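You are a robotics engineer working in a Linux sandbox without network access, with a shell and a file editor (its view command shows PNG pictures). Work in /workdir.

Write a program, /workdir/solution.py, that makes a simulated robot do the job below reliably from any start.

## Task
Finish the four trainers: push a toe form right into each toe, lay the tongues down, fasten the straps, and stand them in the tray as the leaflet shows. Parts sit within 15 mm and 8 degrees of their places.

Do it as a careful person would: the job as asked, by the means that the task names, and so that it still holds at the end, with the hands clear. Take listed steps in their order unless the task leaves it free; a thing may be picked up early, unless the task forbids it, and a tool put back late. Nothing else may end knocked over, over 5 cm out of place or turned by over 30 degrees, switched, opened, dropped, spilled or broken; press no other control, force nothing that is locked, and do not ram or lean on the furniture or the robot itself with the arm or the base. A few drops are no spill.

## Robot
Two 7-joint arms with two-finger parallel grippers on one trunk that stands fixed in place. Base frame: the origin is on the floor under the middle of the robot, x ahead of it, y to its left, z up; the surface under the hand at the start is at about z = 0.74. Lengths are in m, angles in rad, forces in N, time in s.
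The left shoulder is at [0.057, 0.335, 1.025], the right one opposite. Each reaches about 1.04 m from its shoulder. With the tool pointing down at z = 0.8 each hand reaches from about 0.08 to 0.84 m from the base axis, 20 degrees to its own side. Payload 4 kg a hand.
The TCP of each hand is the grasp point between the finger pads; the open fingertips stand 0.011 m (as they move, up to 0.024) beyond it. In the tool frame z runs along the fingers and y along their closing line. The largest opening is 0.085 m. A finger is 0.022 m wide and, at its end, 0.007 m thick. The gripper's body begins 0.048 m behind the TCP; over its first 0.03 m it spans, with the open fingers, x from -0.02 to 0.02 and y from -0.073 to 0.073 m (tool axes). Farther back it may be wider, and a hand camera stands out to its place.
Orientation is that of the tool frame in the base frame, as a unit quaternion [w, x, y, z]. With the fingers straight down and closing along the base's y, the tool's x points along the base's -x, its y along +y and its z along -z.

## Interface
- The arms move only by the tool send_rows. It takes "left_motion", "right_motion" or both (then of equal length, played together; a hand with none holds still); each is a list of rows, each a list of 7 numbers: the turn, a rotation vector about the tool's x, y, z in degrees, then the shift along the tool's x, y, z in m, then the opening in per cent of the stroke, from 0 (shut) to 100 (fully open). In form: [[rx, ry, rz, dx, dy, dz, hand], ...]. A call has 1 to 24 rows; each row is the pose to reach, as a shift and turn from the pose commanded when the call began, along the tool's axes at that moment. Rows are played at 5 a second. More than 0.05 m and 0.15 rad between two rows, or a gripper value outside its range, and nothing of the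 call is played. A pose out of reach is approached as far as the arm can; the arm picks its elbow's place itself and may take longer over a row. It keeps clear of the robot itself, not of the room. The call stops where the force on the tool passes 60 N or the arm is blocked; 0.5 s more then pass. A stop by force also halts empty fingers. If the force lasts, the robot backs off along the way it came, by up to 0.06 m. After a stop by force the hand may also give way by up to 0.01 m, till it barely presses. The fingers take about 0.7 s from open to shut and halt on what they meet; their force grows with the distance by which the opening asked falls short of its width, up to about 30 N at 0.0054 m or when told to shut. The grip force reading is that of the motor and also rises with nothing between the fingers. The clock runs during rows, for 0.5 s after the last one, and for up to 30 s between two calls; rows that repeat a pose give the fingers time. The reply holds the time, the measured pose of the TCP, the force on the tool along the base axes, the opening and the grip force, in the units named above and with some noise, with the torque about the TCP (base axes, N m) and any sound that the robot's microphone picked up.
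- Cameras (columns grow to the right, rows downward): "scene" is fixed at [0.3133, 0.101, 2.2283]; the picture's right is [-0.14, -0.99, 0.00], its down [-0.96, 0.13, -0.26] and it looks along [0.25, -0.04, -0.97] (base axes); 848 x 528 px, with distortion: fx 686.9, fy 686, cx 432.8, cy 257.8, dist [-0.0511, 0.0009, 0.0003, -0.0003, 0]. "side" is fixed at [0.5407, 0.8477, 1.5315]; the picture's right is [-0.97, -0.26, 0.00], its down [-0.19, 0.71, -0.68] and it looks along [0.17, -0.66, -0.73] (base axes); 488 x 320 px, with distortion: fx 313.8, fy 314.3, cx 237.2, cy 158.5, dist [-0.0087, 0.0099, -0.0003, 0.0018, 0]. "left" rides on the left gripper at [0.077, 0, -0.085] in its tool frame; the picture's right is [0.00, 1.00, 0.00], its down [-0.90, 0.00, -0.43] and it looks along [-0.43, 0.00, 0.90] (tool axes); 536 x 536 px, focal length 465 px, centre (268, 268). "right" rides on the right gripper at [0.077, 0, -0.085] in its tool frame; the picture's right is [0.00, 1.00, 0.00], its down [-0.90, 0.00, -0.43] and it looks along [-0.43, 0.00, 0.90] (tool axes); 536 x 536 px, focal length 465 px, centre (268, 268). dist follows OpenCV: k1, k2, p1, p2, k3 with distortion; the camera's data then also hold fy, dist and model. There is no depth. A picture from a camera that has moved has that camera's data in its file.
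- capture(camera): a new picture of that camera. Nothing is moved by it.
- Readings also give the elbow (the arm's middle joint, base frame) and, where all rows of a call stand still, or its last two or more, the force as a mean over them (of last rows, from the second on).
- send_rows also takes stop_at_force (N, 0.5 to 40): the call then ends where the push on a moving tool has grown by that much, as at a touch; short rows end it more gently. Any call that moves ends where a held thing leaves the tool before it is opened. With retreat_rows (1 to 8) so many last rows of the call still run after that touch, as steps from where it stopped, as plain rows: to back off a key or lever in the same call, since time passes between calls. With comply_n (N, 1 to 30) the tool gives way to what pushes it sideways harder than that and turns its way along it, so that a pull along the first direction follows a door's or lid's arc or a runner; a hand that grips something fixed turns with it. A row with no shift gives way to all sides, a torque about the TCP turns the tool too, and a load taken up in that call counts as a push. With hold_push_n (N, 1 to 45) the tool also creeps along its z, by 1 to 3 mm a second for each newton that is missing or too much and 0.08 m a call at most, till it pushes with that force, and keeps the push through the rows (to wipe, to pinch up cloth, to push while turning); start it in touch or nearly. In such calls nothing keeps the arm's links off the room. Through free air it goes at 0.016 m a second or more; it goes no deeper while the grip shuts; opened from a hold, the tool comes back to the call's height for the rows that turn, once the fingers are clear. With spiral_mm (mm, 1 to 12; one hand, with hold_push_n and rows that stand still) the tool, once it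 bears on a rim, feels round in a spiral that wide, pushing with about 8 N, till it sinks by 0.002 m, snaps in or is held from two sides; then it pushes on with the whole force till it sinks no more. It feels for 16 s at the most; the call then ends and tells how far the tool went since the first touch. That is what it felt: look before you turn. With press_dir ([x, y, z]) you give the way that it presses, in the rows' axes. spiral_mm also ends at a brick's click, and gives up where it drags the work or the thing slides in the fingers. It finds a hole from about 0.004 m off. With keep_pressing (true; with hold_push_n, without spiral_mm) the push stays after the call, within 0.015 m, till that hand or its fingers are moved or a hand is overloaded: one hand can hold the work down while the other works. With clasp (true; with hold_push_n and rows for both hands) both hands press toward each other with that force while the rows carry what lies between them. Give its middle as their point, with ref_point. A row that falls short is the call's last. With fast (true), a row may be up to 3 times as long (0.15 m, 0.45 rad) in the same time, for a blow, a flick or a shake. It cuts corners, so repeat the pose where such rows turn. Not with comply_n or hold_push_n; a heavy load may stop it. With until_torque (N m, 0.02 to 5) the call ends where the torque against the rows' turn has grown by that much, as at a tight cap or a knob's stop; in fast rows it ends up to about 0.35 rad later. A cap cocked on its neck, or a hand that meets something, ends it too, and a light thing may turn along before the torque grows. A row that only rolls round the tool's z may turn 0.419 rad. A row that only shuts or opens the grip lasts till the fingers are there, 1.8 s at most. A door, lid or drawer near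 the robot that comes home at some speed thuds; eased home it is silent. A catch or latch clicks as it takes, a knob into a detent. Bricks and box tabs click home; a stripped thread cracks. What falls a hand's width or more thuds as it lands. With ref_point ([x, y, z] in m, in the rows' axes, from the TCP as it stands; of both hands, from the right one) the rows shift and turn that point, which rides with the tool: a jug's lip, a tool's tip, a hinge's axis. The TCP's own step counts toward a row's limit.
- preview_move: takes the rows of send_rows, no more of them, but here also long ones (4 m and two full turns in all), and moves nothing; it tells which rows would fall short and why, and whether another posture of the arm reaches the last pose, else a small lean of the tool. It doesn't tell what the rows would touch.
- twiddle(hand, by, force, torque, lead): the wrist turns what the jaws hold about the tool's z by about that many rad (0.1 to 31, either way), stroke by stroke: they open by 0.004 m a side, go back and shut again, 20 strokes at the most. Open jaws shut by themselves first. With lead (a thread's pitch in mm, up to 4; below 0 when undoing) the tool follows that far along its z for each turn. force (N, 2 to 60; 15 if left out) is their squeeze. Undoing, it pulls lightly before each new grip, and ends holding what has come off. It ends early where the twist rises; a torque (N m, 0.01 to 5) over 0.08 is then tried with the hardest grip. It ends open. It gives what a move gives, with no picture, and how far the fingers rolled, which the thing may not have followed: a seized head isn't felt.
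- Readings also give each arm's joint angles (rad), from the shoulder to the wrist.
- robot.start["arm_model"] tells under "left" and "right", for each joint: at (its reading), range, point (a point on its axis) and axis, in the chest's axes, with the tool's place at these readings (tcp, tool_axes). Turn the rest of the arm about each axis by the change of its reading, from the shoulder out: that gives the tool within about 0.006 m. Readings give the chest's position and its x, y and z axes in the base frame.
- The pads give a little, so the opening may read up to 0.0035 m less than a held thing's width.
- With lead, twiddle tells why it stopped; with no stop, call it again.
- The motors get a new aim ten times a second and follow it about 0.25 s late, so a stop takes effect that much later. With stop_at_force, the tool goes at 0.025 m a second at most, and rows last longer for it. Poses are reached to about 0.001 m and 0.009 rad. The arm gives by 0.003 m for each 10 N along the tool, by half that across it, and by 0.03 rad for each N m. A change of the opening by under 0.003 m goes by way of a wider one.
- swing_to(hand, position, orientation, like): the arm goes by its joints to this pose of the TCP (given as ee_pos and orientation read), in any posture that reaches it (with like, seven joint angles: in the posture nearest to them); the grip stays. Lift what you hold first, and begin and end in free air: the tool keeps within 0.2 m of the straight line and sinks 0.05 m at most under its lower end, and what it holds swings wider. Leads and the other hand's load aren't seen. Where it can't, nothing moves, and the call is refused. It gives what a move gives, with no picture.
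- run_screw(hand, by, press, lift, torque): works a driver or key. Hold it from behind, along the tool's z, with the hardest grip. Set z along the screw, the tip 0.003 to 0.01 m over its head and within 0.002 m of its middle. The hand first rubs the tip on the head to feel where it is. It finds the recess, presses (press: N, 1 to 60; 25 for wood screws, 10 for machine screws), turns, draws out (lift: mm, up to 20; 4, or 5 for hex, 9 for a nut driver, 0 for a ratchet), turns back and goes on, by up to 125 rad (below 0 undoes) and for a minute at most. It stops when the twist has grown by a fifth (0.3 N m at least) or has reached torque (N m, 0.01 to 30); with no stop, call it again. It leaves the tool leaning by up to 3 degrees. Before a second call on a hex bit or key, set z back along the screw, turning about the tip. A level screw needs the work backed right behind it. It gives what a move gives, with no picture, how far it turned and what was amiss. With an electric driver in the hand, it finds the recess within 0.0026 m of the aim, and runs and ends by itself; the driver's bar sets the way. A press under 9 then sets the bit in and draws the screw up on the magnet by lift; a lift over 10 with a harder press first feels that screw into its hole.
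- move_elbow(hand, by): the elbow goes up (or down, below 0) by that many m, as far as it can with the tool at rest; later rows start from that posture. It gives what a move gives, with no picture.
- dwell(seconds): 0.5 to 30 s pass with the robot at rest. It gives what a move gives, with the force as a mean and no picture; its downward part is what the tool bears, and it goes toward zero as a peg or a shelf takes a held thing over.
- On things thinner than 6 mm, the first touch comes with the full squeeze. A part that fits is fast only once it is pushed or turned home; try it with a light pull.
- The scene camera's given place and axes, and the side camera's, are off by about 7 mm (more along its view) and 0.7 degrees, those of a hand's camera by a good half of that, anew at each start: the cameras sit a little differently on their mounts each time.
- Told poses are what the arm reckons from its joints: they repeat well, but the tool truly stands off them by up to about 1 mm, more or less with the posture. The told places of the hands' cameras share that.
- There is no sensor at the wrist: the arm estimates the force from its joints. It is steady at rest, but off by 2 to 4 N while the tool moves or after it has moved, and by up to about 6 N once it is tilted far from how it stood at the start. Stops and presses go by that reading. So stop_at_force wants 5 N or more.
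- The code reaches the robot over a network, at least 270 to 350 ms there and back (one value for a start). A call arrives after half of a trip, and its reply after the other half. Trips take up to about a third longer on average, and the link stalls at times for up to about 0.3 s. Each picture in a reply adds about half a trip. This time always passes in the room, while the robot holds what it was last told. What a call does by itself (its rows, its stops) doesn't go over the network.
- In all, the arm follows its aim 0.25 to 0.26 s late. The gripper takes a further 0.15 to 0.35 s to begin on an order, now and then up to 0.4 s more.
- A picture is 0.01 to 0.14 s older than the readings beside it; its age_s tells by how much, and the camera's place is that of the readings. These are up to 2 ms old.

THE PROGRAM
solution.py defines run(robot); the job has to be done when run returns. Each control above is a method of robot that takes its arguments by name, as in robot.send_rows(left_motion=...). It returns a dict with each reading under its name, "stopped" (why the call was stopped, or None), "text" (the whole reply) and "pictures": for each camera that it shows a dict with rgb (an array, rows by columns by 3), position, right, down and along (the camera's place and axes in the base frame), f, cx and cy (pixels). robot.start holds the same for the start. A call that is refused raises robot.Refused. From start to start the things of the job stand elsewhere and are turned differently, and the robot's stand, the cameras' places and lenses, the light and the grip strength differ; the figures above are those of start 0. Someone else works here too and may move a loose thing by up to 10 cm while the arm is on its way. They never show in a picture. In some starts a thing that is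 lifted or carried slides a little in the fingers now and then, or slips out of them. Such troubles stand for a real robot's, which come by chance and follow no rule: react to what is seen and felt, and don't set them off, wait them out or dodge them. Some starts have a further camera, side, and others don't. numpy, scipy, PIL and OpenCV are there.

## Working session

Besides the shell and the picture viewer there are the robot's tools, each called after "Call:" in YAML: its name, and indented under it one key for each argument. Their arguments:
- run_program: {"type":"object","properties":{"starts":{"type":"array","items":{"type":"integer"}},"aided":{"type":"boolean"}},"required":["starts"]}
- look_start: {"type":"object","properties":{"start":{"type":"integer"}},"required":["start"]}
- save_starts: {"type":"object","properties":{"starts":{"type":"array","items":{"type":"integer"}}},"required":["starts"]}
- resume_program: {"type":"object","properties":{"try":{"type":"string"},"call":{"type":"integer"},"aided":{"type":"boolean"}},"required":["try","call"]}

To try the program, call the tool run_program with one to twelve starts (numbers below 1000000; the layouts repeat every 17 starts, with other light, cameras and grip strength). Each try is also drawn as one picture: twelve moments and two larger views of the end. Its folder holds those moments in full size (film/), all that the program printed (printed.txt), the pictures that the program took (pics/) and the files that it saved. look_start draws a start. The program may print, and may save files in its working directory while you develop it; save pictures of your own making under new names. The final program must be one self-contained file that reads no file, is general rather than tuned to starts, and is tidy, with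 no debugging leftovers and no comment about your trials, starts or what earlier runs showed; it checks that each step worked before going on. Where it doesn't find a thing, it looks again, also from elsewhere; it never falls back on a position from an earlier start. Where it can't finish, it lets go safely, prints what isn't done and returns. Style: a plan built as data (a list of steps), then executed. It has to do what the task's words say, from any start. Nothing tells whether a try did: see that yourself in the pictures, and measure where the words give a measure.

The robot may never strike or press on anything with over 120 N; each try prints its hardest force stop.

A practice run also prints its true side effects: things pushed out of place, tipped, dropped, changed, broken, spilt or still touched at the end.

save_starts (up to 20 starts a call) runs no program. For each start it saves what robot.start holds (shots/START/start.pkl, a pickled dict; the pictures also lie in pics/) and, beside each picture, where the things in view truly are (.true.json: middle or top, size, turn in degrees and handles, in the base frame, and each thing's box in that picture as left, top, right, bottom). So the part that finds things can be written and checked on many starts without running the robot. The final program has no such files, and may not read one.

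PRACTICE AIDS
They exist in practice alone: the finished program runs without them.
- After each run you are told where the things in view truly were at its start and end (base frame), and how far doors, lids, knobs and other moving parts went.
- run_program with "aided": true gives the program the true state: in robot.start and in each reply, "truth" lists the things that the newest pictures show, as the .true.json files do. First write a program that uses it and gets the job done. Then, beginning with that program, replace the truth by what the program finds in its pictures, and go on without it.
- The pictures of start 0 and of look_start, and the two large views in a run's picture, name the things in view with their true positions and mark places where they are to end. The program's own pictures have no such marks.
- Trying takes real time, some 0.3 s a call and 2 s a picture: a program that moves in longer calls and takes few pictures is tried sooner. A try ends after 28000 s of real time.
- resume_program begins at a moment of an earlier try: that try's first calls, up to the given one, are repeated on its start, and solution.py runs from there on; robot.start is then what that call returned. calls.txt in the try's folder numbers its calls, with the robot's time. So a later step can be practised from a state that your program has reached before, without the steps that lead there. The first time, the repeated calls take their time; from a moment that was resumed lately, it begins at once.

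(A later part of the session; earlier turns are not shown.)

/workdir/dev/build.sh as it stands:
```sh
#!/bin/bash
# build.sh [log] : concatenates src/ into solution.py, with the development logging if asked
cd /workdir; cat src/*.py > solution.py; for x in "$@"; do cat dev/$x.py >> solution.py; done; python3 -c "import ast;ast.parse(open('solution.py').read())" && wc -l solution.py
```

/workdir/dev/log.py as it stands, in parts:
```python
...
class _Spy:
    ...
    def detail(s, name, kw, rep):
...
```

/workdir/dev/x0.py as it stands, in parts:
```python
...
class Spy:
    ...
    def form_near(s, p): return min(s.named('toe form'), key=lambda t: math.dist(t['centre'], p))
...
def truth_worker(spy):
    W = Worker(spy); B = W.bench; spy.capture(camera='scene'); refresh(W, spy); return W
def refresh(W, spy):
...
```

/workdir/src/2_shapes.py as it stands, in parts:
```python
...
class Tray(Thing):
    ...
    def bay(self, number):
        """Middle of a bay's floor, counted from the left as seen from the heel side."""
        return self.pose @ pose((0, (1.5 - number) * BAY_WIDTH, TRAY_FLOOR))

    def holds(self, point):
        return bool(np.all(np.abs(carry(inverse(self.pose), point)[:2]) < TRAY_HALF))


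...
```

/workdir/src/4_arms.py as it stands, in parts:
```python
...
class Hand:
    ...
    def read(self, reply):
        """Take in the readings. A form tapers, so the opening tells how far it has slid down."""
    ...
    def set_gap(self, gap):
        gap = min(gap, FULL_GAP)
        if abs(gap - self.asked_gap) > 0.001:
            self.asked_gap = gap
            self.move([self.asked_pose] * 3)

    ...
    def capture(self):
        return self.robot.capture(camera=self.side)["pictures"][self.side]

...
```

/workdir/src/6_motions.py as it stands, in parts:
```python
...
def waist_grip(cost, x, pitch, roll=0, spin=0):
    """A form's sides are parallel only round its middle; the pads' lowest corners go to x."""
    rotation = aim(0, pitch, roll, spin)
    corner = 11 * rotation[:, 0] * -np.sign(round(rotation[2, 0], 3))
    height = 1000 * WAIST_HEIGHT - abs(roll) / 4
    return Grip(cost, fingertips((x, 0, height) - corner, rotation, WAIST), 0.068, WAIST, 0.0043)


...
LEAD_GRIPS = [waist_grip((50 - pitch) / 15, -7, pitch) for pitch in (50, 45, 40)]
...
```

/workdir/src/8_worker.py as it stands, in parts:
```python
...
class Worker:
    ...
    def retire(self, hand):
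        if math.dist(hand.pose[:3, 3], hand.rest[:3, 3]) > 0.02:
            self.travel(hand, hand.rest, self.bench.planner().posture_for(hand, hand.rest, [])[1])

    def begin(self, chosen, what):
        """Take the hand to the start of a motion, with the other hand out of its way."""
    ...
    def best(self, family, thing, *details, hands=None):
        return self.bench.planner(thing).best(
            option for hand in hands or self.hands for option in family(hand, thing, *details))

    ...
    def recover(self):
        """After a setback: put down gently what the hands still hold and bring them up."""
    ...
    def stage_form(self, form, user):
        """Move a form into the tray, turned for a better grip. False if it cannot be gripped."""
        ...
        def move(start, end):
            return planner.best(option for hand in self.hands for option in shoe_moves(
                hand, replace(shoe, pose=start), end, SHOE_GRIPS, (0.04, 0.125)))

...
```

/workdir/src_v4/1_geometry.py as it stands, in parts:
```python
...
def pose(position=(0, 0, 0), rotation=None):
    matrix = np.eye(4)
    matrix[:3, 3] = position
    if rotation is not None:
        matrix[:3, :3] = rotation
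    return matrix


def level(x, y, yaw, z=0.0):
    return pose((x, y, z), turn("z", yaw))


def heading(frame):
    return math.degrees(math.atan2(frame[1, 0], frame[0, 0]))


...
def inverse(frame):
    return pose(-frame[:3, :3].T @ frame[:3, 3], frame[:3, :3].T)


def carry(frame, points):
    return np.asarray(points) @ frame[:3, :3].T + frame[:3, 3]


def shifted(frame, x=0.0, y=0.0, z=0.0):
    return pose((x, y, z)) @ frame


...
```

```bash
cd /workdir && grep -v '^ *$' runs/027_start121/printed.txt | cut -c1-220 | head -70; cat dev/x0.py; cat dev/x1.py
```

```text
w x2 p30 z2.5 s0: g54.1 F0.4>5.1 | 1,0,-15 t0 y0 g47.9 | 0,1,-15 t1 y-0 g47.9
   #19 STOP stopped in row 5 (left hand): the held thing left the tool; the comman
w x2 p50 z2.5 s0: g54.5 F1.2>2.8 | 1,0,-32 t0 y-0 g0.0 | LOST
   #27 STOP stopped in row 5 (left hand): the held thing left the tool; the comman
w x8 p50 z2.5 s0: g54.8 F1.0>4.1 | 1,6,-29 t0 y0 g0.0 | LOST
   #35 STOP stopped in row 5 (left hand): the held thing left the tool; the comman
w x-3 p50 z2.5 s0: g56.4 F7.8>9.0 | 4,8,-32 t0 y1 g0.0 | LOST
w x-7 p30 z2.5 s0: g56.1 F5.8>7.3 | 2,-0,-16 t0 y-0 g47.5 | 2,-0,-16 t0 y-0 g47.5
   #54 STOP stopped in row 4 (left hand): the held thing left the tool; the comman
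w x2 p40 z2.5 s0: g57.1 F1.9>5.7 | 2,1,-16 t2 y1 g46.9 | -4,1,-31 t0 y-4 g0.0
w x14 p45 z2.5 s0: g53.5 F-0.2>5.1 | 1,-0,-14 t0 y0 g47.9 | 1,0,-15 t0 y0 g47.9
w x2 p50 z15 s0: g47.9 F0.2>3.7 | 1,0,-3 t0 y0 g47.9 | 1,0,-3 t0 y0 g47.9
w x-7 p50 z15 s0: g47.9 F-0.1>3.5 | 1,-0,-4 t0 y0 g47.5 | 1,0,-4 t0 y0 g47.2
w x2 p50 z15 s45: g49.2 F0.8>1.4 | 0,0,0 t0 y0 g49.2 | 1,-0,-0 t0 y0 g49.2
w x-7 p50 z15 s45: g49.5 F0.0>0.8 | 1,0,1 t0 y0 g49.5 | 1,0,-0 t0 y0 g49.5
   #113 STOP stopped in row 5 (left hand): the held thing left the tool; the comman
w x-7 p50 z2.5 s45: g55.4 F0.9>3.1 | -10,0,-34 t0 y0 g43.9 | LOST
w x2 p50 z2.5 s45: g55.4 F-1.1>2.2 | 1,1,-16 t0 y-0 g47.2 | 1,1,-16 t0 y-0 g47.2
w x-7 p50 z0 s0: g58.1 F2.9>-0.7 | 1,1,0 t0 y-0 g58.1 | 2,1,0 t0 y-0 g58.1
   #142 STOP stopped in row 5 (left hand): the held thing left the tool; the comman
w x-7 p50 z-1.5 s0: g58.1 F4.5>5.7 | 1,-0,-2 t0 y-0 g58.1 | -16,-4,-37 t0 y-1 g13.9
   #151 STOP stopped in row 5 (left hand): the held thing left the tool; the comman
w x2 p50 z-3 s0: g56.8 F4.2>9.8 | 1,3,-36 t0 y4 g0.0 | LOST
w x4 p0 z-1.5 s0: g57.1 F1.4>2.8 | -0,0,-1 t0 y-0 g57.1 | -0,0,-2 t1 y-0 g57.1
w x4 p20 z-1.5 s0: g56.1 F0.2>4.1 | -1,-0,-18 t1 y-0 g47.9 | -1,-0,-19 t1 y-0 g47.9
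   #180 STOP stopped in row 4 (left hand): the held thing left the tool; the comman
w x-7 p50 z-1.5 s56: g58.1 F2.6>2.9 | 1,0,-2 t0 y-0 g58.1 | -9,-2,-36 t0 y1 g56.4
w x-7 p50 z2.5 s56: g56.8 F0.7>0.3 | 2,-1,-35 t0 y1 g56.4 | LOST


# ================= experiment base =================
_ARM = {'left': {'at': [-0.57561, 0.56165, -1.17914, 1.59453, 0.52849, 1.34443, 2.47069], 'range': [[-3.05433, 3.05433], [-2.19911, 2.19911], [-3.05433, 3.05433], [0.03491, 2.53073], [-3.05433, 3.05433], [-2.04204, 2.04204], [-3.05433, 3.05433]], 'point': [[0.06, 0.33, -0.1284], [0.0571, 0.3345, 0.0], [0.1476, 0.4008, 0.1781], [0.2387, 0.4571, 0.3593], [0.395, 0.326, 0.3159], [0.4757, 0.2616, 0.2922], [0.4757, 0.2613, 0.1248]], 'axis': [[0.0, 0.0, -1.0], [-0.5444, 0.8388, 0.0], [0.4467, 0.2899, 0.8464], [0.4484, 0.7461, -0.4922], [0.7634, -0.6062, -0.2233], [0.6217, 0.7832, -0.0008], [0.0004, -0.0013, -1.0]], 'slides': [False, False, False, False, False, False, False], 'tcp': [0.4757, 0.2611, -0.0173], 'tool_axes': [[-1.0, 0.0001, -0.0004], [0.0001, 1.0, -0.0013], [0.0004, -0.0013, -1.0]]}, 'right': {'at': [-0.02723, 0.55519, -0.70023, 1.28439, 0.34872, 1.42087, 2.49146], 'range': [[-3.05433, 3.05433], [-2.19911, 2.19911], [-3.05433, 3.05433], [0.03491, 2.53073], [-3.05433, 3.05433], [-2.04204, 2.04204], [-3.05433, 3.05433]], 'point': [[0.06, -0.33, -0.1284], [0.0599, -0.3354, 0.0], [0.1705, -0.3448, 0.1788], [0.278, -0.3428, 0.3597], [0.4391, -0.2134, 0.3314], [0.5225, -0.1501, 0.3158], [0.5226, -0.1494, 0.1484]], 'axis': [[0.0, 0.0, 1.0], [0.0272, 0.9996, 0.0], [-0.5269, 0.0143, -0.8498], [-0.5266, 0.7793, 0.3396], [-0.7888, -0.5969, 0.1466], [-0.6032, 0.7976, 0.0018], [-0.0012, -0.0031, 1.0]], 'slides': [False, False, False, False, False, False, False], 'tcp': [0.5228, -0.149, 0.0063],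 'tool_axes': [[-1.0, 0.0027, -0.0012], [0.0027, 1.0, 0.0031], [0.0012, 0.0031, -1.0]]}}
np.set_printoptions(precision=1, suppress=True, linewidth=200)
import traceback as _tb
class Spy:
    def __init__(s, r):
        s.r = r; s.start = dict(r.start); s.start.setdefault('arm_model', _ARM); s.Refused = r.Refused; s.n = 0; s.truth = s.start.get('truth', []); s.rep = s.start
    def __getattr__(s, name):
        f = getattr(s.r, name)
        def call(**kw):
            s.n += 1; rep = f(**kw)
            if name != 'capture': s.rep = rep
            if rep.get('truth'): s.truth = rep['truth']
            if rep['stopped']: print('   #%d STOP' % s.n, str(rep['stopped'])[:70])
            return rep
        return call
    def named(s, name): return [t for t in s.truth if t['name'] == name]
    def frame(s, t): return level(*t['centre'][:2], t['yaw'] + 90, 0.74)
    def form_near(s, p): return min(s.named('toe form'), key=lambda t: math.dist(t['centre'], p))
    def part(s, shoe, name):
        t = s.named(shoe[:-7] + name); return t[0]['now'] if t else -99
    def state(s, shoe, T0, hand):
        t = s.named(shoe)[0]; T = s.frame(t); f = s.form_near(np.array(t['centre']) + (0, 0, 0.03))
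        return 'shoe d%s y%.0f t%d | form %s t%d y%.0f | col %.0f %.0f str %.0f ton %.0f | F%s g%.1f' % (carry(inverse(T0), t['centre'])[:2].round(3) * 1000, wrapped(heading(T) - heading(T0)), t['tilt'],
            (carry(inverse(T), f['centre']) * 1000).round(), f['tilt'], wrapped(f['yaw'] + 90 - heading(T)), s.part(shoe, 'inner collar'), s.part(shoe, 'outer collar'), s.part(shoe, 'strap'), s.part(shoe, 'tongue'), s.rep[hand.side + '_contact_force'], hand.gap * 1000)
def truth_worker(spy):
    W = Worker(spy); B = W.bench; spy.capture(camera='scene'); refresh(W, spy); return W
def refresh(W, spy):
    B = W.bench; P = lambda t: level(*t['centre'][:2], t['yaw'] + 90, t['foot_top_z'][0])
    for t in spy.truth:
        if t['name'].endswith('trainer'):
            old = [s for s in B.shoes if str(s) == t['name']]
            if old: old[0].pose = P(t)
            else: B.shoes.append(Shoe(P(t), t['name'].split()[0], 1 if 'right' in t['name'] else -1))
    B.forms = [Form(P(t)) for t in spy.named('toe form') if t['foot_top_z'][0] < 0.75]
    if spy.named('pair tray'): B.tray = Tray(P(spy.named('pair tray')[0]))
    B.table = Table(0.486 if B.tray.pose[0, 3] < 0.675 else 0.536, -0.482, 0.782)
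def run(robot):
    spy = Spy(robot)
    try: experiment(spy)
    except Exception: print(_tb.format_exc())
    print('\n' * 2490)
def experiment(spy):
    W = truth_worker(spy); B = W.bench; hand = W.hands[0]
    home = level(0.68, 0.04, -20, 0.745)
    def true():
        t = spy.form_near(home[:3, 3]); return level(*t['centre'][:2], t['yaw'] + 90, 0.745), t
    def inhand(tool):
        _, t = true(); P = hand.pose @ inverse(tool)
        return '%s t%d y%.0f g%.1f' % (','.join('%.0f' % v for v in 1000 * carry(inverse(P), t['centre']) - (0, 0, 20)), t['tilt'], wrapped(t['yaw'] + 90 - heading(P)), hand.gap * 1000)
    F, _ = true(); form = min(B.forms, key=lambda f: math.dist(f.pose[:3, 3], F[:3, 3]))
    W.begin(W.best(picks, form, LEAD_GRIPS, hands=[hand]), '')
    def trial(name, x, pitch, z, squeeze=0, touch=False):
        F, t = true()
        if t['tilt'] > 15: print('upset'); return
        tool = shifted(waist_grip(0, x, pitch).tool, z=(z - 2.5) / 1000); T = F @ tool
        hand.set_gap(0.066); hand.move([shifted(T, z=0.04)]); hand.move([shifted(T, z=0.001)], 0.008); hand.move([T] * 2, 0.002)
        f0 = spy.rep['left_contact_force'][2]
        hand.set_gap(squeeze / 1000); a = 'g%.1f F%.1f>%.1f' % (hand.gap * 1000, f0, spy.rep['left_contact_force'][2])
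        hand.move([shifted(T, z=0.035)], 0.008); b = inhand(tool)
        if hand.gap > 0.04 and true()[1]['foot_top_z'][0] > 0.75:
            H = home @ tool
            hand.move([shifted(T, z=0.06), shifted(T, z=0.035), shifted(T, x=0.03, z=0.04), shifted(H, z=0.04), shifted(H, z=0.04)], 0.03); c = inhand(tool)
            slid = carry(inverse(hand.pose @ inverse(tool)), true()[1]['centre'])[2] - 0.02
            hand.move([shifted(H, z=-max(slid, -0.02) + 0.001)], 0.008)
        else: c = 'LOST'
        print(name, f'x{x} p{pitch} z{z} s{squeeze}:', a, '|', b, '|', c)
        hand.set_gap(0.07); hand.move([shifted(hand.asked_pose, z=0.05)])
    for x, pitch, z, s in ((2, 30, 2.5, 0), (2, 50, 2.5, 0), (8, 50, 2.5, 0), (-3, 50, 2.5, 0), (-7, 30, 2.5, 0), (2, 40, 2.5, 0), (14, 45, 2.5, 0),
                           (2, 50, 15, 0), (-7, 50, 15, 0), (2, 50, 15, 45), (-7, 50, 15, 45), (-7, 50, 2.5, 45), (2, 50, 2.5, 45),
                           (-7, 50, 0, 0), (-7, 50, -1.5, 0), (2, 50, -3, 0), (4, 0, -1.5, 0), (4, 20, -1.5, 0), (-7, 50, -1.5, 56), (-7, 50, 2.5, 56)):
        trial('w', x, pitch, z, s)
```

```bash
cd /workdir && cat > dev/slips.py <<'E'
import sys,glob,re,numpy as np
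for run in sys.argv[1:]:
  for d in sorted(glob.glob(f'/workdir/runs/{run}_start*')):
    try: L=open(d+'/detail.txt').read().split('\n')
    except: continue
    prev=None; out=[]; n=0; T=0
    for l in L:
        m=re.match(r'#(\d+) t(\d+) (\w+):\d+ .*? g([\d.]+) F.*inhand \[(.*?)\] dtilt (\S+) dyaw (\S+)',l)
        if not m: prev=None; continue
        v=np.array([float(x) for x in m[5].split()]+[abs(float(m[6]))/2,float(m[4])*1.5])
        if prev is None: n+=1
        else:
            if np.abs(prev[0][:3]).max()<30:
                T+=int(m[2])-prev[1]
                if np.abs(v-prev[0]).max()>2.6 and m[3] in ('begin','travel','rise','move_shoe') or (m[3]=='put_form_in' and np.abs(v-prev[0]).max()>25): out.append(f'#{m[1]} {m[3]} g{m[4]} d{np.round(v-prev[0]).astype(int).tolist()}')
        prev=(v,int(m[2]))
    print(d[-12:],n,'carries',T,'s',*out[:8],sep=' | ')
E
python3 dev/slips.py 018 019 026 028 | cut -c1-420
```

```text
s/018_start1 | 10 | carries | 203 | s | #186 put_form_in g52.2 d[3, 0, -14, 26, -6] | #334 travel g51.1 d[0, 0, 0, 12, 0]
/018_start12 | 7 | carries | 111 | s | #53 travel g52.0 d[0, 1, -9, 0, -7] | #134 travel g52.0 d[0, -1, -9, 0, -7] | #136 travel g52.0 d[0, 0, 7, 0, 0] | #320 move_shoe g8.2 d[1, 0, 10, 9, 0]
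019_start100 | 11 | carries | 124 | s | #117 begin g0.0 d[-84, -123, -108, 0, -83] | #216 rise g0.0 d[-3, 0, -134, 0, -55]
019_start101 | 4 | carries | 13 | s
019_start102 | 13 | carries | 23 | s | #48 begin g48.1 d[0, 1, 6, 0, 0] | #84 begin g48.1 d[0, 1, 8, 0, 0] | #117 begin g48.1 d[0, 0, 8, 0, 0]
019_start104 | 9 | carries | 135 | s
019_start105 | 13 | carries | 39 | s
019_start107 | 9 | carries | 102 | s | #189 rise g0.0 d[133, -29, -211, 84, -56] | #277 rise g0.0 d[-16, 8, -187, 84, -55]
019_start111 | 7 | carries | 74 | s | #65 travel g0.0 d[227, 23, -48, 50, -54]
/019_start12 | 9 | carries | 103 | s | #32 begin g53.0 d[-2, -1, 3, 0, 0] | #136 put_form_in g0.0 d[35, -2, -13, 16, -56] | #384 move_shoe g8.5 d[1, 1, 10, 8, 0]
026_start102 | 15 | carries | 81 | s | #58 begin g46.7 d[1, 0, 8, 0, 0] | #188 begin g48.1 d[0, 0, 8, 0, 0] | #221 begin g46.5 d[0, 1, 15, 0, 0] | #267 begin g47.1 d[0, 0, 8, 0, 0] | #334 rise g46.5 d[0, 0, 15, 0, 0] | #393 begin g47.6 d[0, 0, 7, 0, 0]
026_start105 | 9 | carries | 116 | s | #357 begin g50.4 d[0, 1, 3, 0, 0]
026_start120 | 9 | carries | 89 | s
026_start121 | 14 | carries | 81 | s | #29 begin g47.2 d[0, 1, 9, 0, 0] | #65 rise g0.0 d[-18, -24, -141, 0, -71] | #85 begin g47.2 d[-1, 1, 11, 0, 0] | #139 rise g46.9 d[0, 1, 10, 0, 0] | #198 rise g47.5 d[-1, 0, 7, 0, 0] | #199 travel g0.0 d[-48, 138, -181, 85, -71] | #353 rise g46.9 d[0, -1, 7, 0, 0] | #460 begin g46.9 d[0, 1, 10, 0, 0]
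026_start122 | 11 | carries | 127 | s
026_start123 | 8 | carries | 35 | s | #229 begin g48.5 d[-1, 0, 6, 0, 0] | #445 begin g46.6 d[0, 0, 10, 0, -1]
026_start124 | 10 | carries | 85 | s | #29 begin g47.2 d[0, -1, 4, 0, 0] | #78 begin g46.8 d[-1, 0, 6, 0, 0] | #85 begin g0.0 d[172, 2, -27, 22, -70] | #221 begin g47.2 d[0, 0, 6, 0, 0] | #240 put_form_in g19.6 d[146, 128, -33, 25, -55] | #290 begin g47.2 d[0, 0, 7, 0, 0] | #365 begin g46.8 d[1, 1, 9, 0, 0] | #382 begin g47.2 d[0, 0, 6, 0, 0]
026_start125 | 5 | carries | 41 | s | #80 begin g50.9 d[-1, 0, 3, 0, 0]
026_start126 | 7 | carries | 92 | s
026_start127 | 12 | carries | 164 | s
028_start102 | 14 | carries | 229 | s
028_start120 | 21 | carries | 126 | s
028_start121 | 9 | carries | 113 | s | #56 put_form_in g43.9 d[110, 103, -268, 9, -8] | #151 put_form_in g43.9 d[402, -600, 337, 29, -7] | #212 begin g44.9 d[-10, -25, -30, 6, -5] | #261 travel g43.9 d[128, 27, -162, 64, -8]
028_start123 | 12 | carries | 136 | s
028_start124 | 20 | carries | 147 | s | #37 begin g46.4 d[4, 0, -1, 2, -1]
028_start125 | 14 | carries | 175 | s
028_start126 | 16 | carries | 164 | s
028_start127 | 25 | carries | 194 | s
```

```bash
cd /workdir && cp dev/x1.py dev/x1_027.py && cat > dev/x1.py <<'E'
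def experiment(spy):
    W = truth_worker(spy); B = W.bench; hand = W.hands[0]
    home = level(0.68, 0.04, -20, 0.745)
    def true():
        t = spy.form_near(home[:3, 3]); return level(*t['centre'][:2], t['yaw'] + 90, 0.745), t
    def inhand(tool):
        _, t = true(); P = hand.pose @ inverse(tool)
        return np.r_[1000 * carry(inverse(P), t['centre']) - (0, 0, 20), t['tilt'], hand.gap * 1000]
    F, _ = true(); form = min(B.forms, key=lambda f: math.dist(f.pose[:3, 3], F[:3, 3]))
    W.begin(W.best(picks, form, LEAD_GRIPS, hands=[hand]), '')
    def trial(x, pitch, z, squeeze=0):
        F, t = true()
        if t['tilt'] > 15: print('upset'); return
        tool = shifted(waist_grip(0, x, pitch).tool, z=(z - 15) / 1000); T = F @ tool; H = home @ tool
        hand.set_gap(0.068); hand.move([shifted(T, z=0.04)]); hand.move([shifted(T, z=0.001)], 0.008); hand.move([T] * 2, 0.002)
        hand.set_gap(squeeze / 1000); out = 'g%.1f f%.1f' % (hand.gap * 1000, spy.rep['left_gripper_force']); hand.load = 1
        hand.move([shifted(T, z=0.045)], 0.012); last = inhand(tool); t0 = spy.rep['t']; out += ' | %s' % last
        for k in range(14):
            if true()[1]['foot_top_z'][0] < 0.75: out += ' LOST'; break
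            hand.move([shifted(H, x=0.04 * (-1) ** k, z=0.045), shifted(H, z=0.075), shifted(H, z=0.045)], 0.03)
            now = inhand(tool)
            if np.abs(now - last).max() > 1.5: out += ' | t%.0f %s' % (spy.rep['t'] - t0, now); last = now
        else:
            out += ' held %.0f s' % (spy.rep['t'] - t0)
            hand.move([shifted(H, z=-last[2] / 1000 + 0.001)], 0.008)
        hand.load = None
        print(f'x{x} p{pitch} z{z} s{squeeze}:', out)
        hand.set_gap(0.07); hand.move([shifted(hand.asked_pose, z=0.05)])
    for rep in range(2):
        for x, pitch, z, s in ((-7, 50, 15, 45), (2, 50, 15, 45), (2, 0, 15, 45), (2, 0, 15, 0), (-7, 50, 12, 47), (0, 50, 10, 48), (0, 50, 10, 45), (2, 0, 4, 0)):
            trial(x, pitch, z, s)
E
dev/build.sh x0 x1
```

```text
2003 solution.py
```

Call:
resume_program:
  try: "026_start121"
  call: 37
  aided: true

```text
start 121: the program ran to its end; ended at 736 s after 319 calls; force stops 0; side effects: none; picture: runs/029_start121/film.png
truly, at the start (base frame, m): pair tray middle [0.651, 0.089, 0.752], turned -91.0 degrees; blue left trainer middle [0.661, 0.386, 0.793], turned -87.0 degrees; toe form middle [0.848, 0.585, 0.76], turned -87.0 degrees; blue right trainer middle [0.646, 0.547, 0.793], turned -110.0 degrees; toe form middle [0.846, 0.326, 0.76], turned 178.0 degrees; green left trainer middle [0.655, -0.377, 0.793], turned -68.0 degrees; toe form middle [0.85, -0.163, 0.76], turned -3.0 degrees; green right trainer middle [0.637, -0.209, 0.793], turned -97.0 degrees; toe form middle [0.969, -0.263, 0.76], turned -88.0 degrees; green right strap end middle [0.65, -0.133, 0.88], turned to 68.8 degrees (shut 0.0, open 70.0); green right inner collar middle [0.606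, -0.177, 0.812], turned to -0.0 degrees (shut 0.0, open 28.0); green right tongue middle [0.661, -0.213, 0.845], turned to 60.0 degrees (shut 0.0, open 75.0); green right outer collar middle [0.599, -0.234, 0.812], turned to -0.0 degrees (shut 0.0, open 28.0); green right strap middle [0.647, -0.151, 0.824], turned to 86.0 degrees (shut 0.0, open 88.0); blue left strap end middle [0.667, 0.309, 0.88], turned to 68.8 degrees (shut 0.0, open 70.0); green left outer collar middle [0.612, -0.363, 0.812], turned to -0.0 degrees (shut 0.0, open 28.0)
truly, at the end (base frame, m): pair tray middle [0.651, 0.089, 0.752], turned -91.0 degrees; blue left trainer middle [0.661, 0.386, 0.793], turned -87.0 degrees; toe form middle [0.68, 0.041, 0.765], turned -110.0 degrees; blue right trainer middle [0.646, 0.547, 0.793], turned -110.0 degrees; toe form middle [0.846, 0.326, 0.76], turned 178.0 degrees; green left trainer middle [0.655, -0.377, 0.793], turned -68.0 degrees; toe form middle [0.85, -0.163, 0.76], turned -3.0 degrees; green right trainer middle [0.637, -0.209, 0.793], turned -97.0 degrees; toe form middle [0.969, -0.263, 0.76], turned -88.0 degrees; green right strap end middle [0.65, -0.133, 0.88], turned to 68.8 degrees (shut 0.0, open 70.0); green right strap middle [0.647, -0.151, 0.824], turned to 86.0 degrees (shut 0.0, open 88.0); green right inner collar middle [0.606, -0.177, 0.812], turned to -0.0 degrees (shut 0.0, open 28.0); green right tongue middle [0.661, -0.213, 0.845], turned to 60.0 degrees (shut 0.0, open 75.0); blue left strap end middle [0.667, 0.309, 0.88], turned to 68.8 degrees (shut 0.0, open 70.0); blue left strap middle [0.666, 0.327, 0.824], turned to 86.0 degrees (shut 0.0, open 88.0); green right outer collar middle [0.599, -0.234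, 0.812], turned to -0.0 degrees (shut 0.0, open 28.0)
truly, parts that move: green right strap end turns from 0 (shut) to 70 (open) degrees: 68.8 at the start, 68.8 to 68.8 on the way, 68.8 at the end; green right inner collar turns from 0 (shut) to 28 (open) degrees: -0 at the start, -0 to -0 on the way, -0 at the end; green right tongue turns from 0 (shut) to 75 (open) degrees: 60 at the start, 60 to 60 on the way, 60 at the end; green right outer collar turns from 0 (shut) to 28 (open) degrees: -0 at the start, -0 to -0 on the way, -0 at the end; green right strap turns from 0 (shut) to 88 (open) degrees: 86 at the start, 86 to 86 on the way, 86 at the end; blue left strap end turns from 0 (shut) to 70 (open) degrees: 68.8 at the start, 68.8 to 68.8 on the way, 68.8 at the end; green left outer collar turns from 0 (shut) to 28 (open) degrees: -0 at the start, -0 to -0 on the way, -0 at the end; blue left strap turns from 0 (shut) to 88 (open) degrees: 86 at the start, 86 to 86 on the way, 86 at the end
eld 28 s
```

```bash
cd /workdir; grep -v '^ *$' runs/029_start121/printed.txt | cut -c1-260 | sed 's/ \+/ /g' | head -50
```

```text
 #10 STOP stopped in row 4 (left hand): the held thing left the tool; the comman
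x-7 p50 z15 s45: g49.2 f14.3 | [ 1. 0.7 0.6 0. 49.2] | t4 [ 10.7 3.9 -46.5 0. 44.6] LOST
x2 p50 z15 s45: g49.5 f17.1 | [ 0.8 0.1 1.3 0. 49.5] held 28 s
x2 p0 z15 s45: g49.5 f17.4 | [ 0.7 0.5 1.1 0. 49.5] | t26 [ 0.4 -0.2 -0.6 0. 48.8] held 30 s
x2 p0 z15 s0: g49.2 f35.7 | [ 1. -0.5 1. 0. 49.2] | t9 [ 1. 0.4 -3.2 1. 47.2] held 31 s
x-7 p50 z12 s47: g51.5 f17.6 | [ 0.9 0.3 1.5 0. 51.5] held 28 s
x0 p50 z10 s48: g52.8 f17.0 | [ 0.9 0.3 1.5 0. 52.8] held 28 s
x0 p50 z10 s45: g51.2 f21.5 | [ 1.2 -0.2 -4.8 0. 49.2] held 29 s
 #169 STOP stopped in row 3 (left hand): the held thing left the tool; the comman
x2 p0 z4 s0: g55.4 f36.0 | [ 1. 0.2 2.1 1. 55.4] | t26 [ -9.3 -0.1 -43.8 0. 3.3] LOST
x-7 p50 z15 s45: g48.8 f13.1 | [ 0.4 -0.1 -0.6 0. 48.8] | t2 [ 1.6 -1.2 -46.3 0. 43.9] LOST
 #192 STOP stopped in row 5 (left hand): the held thing left the tool; the comman
x2 p50 z15 s45: g48.8 f10.8 | [ 0.2 0.2 -0.9 0. 48.8] | t12 [-10.2 9.1 -66.1 0. 44.9] LOST
x2 p0 z15 s45: g47.5 f7.9 | [-2.5 -0.1 -2.2 0. 47.5] | t23 [-2.1 -0.1 -2.6 3. 47.2] held 29 s
 #227 STOP stopped in row 3 (left hand): the held thing left the tool; the comman
x2 p0 z15 s0: g47.2 f35.5 | [-2.5 0.4 -2.4 0. 47.2] | t8 [ 4.4 -10. -47. 0. 0. ] LOST
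x-7 p50 z12 s47: g50.8 f10.4 | [ 0.3 0.2 -0.5 0. 50.8] held 28 s
 #271 STOP stopped in row 5 (left hand): the held thing left the tool; the comman
x0 p50 z10 s48: g51.2 f10.2 | [ 0.1 0.2 -0.7 0. 51.2] | t27 [ 12.6 5.2 -58.5 0. 47.5] LOST
x0 p50 z10 s45: g52.5 f27.4 | [ 1.7 -0.1 -5.9 0. 48.5] held 27 s
x2 p0 z4 s0: g55.4 f35.5 | [ 1.4 -0.1 1.8 0. 55.4] | t4 [ 0.9 0.2 -12. 2. 48.5] held 28 s
```

```bash
cd /workdir
cat > dev/x1.py <<'E'
def experiment(spy):
    W = truth_worker(spy); B = W.bench; hand = W.hands[0]; W.glance = lambda *a: None
    home = B.tray.bay(1) @ level(0, 0, 0 if abs(heading(B.tray.pose)) < 90 else 180)
    def true():
        t = spy.form_near(home[:3, 3]); return level(*t['centre'][:2], t['yaw'] + 90, 0.745), t
    for k in range(6):
        spy.capture(camera='scene'); refresh(W, spy)
        inside = [f for f in B.forms if B.tray.holds(f.pose[:3, 3])]
        if inside and W.best(picks, inside[0], LEAD_GRIPS, hands=[hand]): break
        try: any(W.stage_form(f, hand) for f in inside or sorted(B.forms, key=lambda f: abs(math.sin(math.radians(heading(f.pose))))))
        except Setback as e: print('setback', e); W.recover()
        for h in W.hands: W.retire(h)
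    else: print('no form'); return
    W.begin(W.best(picks, inside[0], LEAD_GRIPS, hands=[hand]), ''); spy.capture(camera='left')
    def inhand(tool):
        _, t = true(); P = hand.pose @ inverse(tool)
        return np.r_[1000 * carry(inverse(P), t['centre']) - (0, 0, 20), t['tilt'] / 2, hand.gap * 2000]
    def trial(x, pitch, z, squeeze, budget):
        F, t = true()
        if t['tilt'] > 15: raise RuntimeError('upset')
        tool = shifted(waist_grip(0, x, pitch).tool, z=(z - 15) / 1000); T = F @ tool; H = home @ tool
        hand.set_gap(0.068); hand.move([shifted(T, z=0.04)]); hand.move([shifted(T, z=0.001), T, T], 0.008)
        hand.set_gap(squeeze / 1000); out = ' [g%.1f f%.0f' % (hand.gap * 1000, spy.rep['left_gripper_force']); hand.load = 1; t0 = spy.rep['t']
        hand.move([shifted(T, z=0.045)], 0.012); last = inhand(tool); lost = 0
        while spy.rep['t'] - t0 < min(budget, 40):
            if true()[1]['foot_top_z'][0] < 0.755: out += ' LOST@%.0f' % (spy.rep['t'] - t0); lost = 1; break
            hand.move([shifted(H, x=0.04, z=0.045), shifted(H, z=0.06), shifted(H, x=-0.04, z=0.045), shifted(H, z=0.045)] * 2, 0.03)
            now = inhand(tool)
            if 1.5 < np.abs(now - last).max() < 25: out += ' slide%s' % np.round(now - last).astype(int).tolist(); last = now
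        else: hand.move([shifted(H, z=-last[2] / 1000 + 0.001)], 0.008)
        hand.load = None; spent = spy.rep['t'] - t0
        hand.set_gap(0.07); hand.move([shifted(hand.asked_pose, z=0.03)])
        return spent, lost, out + ']'
    def series(grip, budget):
        total = losses = 0; text = ''
        while total < budget:
            spent, lost, out = trial(*grip, budget - total); total += spent; losses += lost; text += out
        print('GRIP', grip, '%.0f s' % total, losses, 'lost', text); return losses
    if series((-7, 50, 15, 45), 100):
        for grip in ((0, 50, 17.5, 45), (0, 50, 17, 43), (0, 40, 16, 45), (2, 0, 16, 45), (2, 20, 16, 45), (0, 60, 16, 45), (0, 50, 15, 47.5), (8, 50, 16, 45)):
            series(grip, 110)
E
dev/build.sh x0 x1
```

```text
2013 solution.py
```

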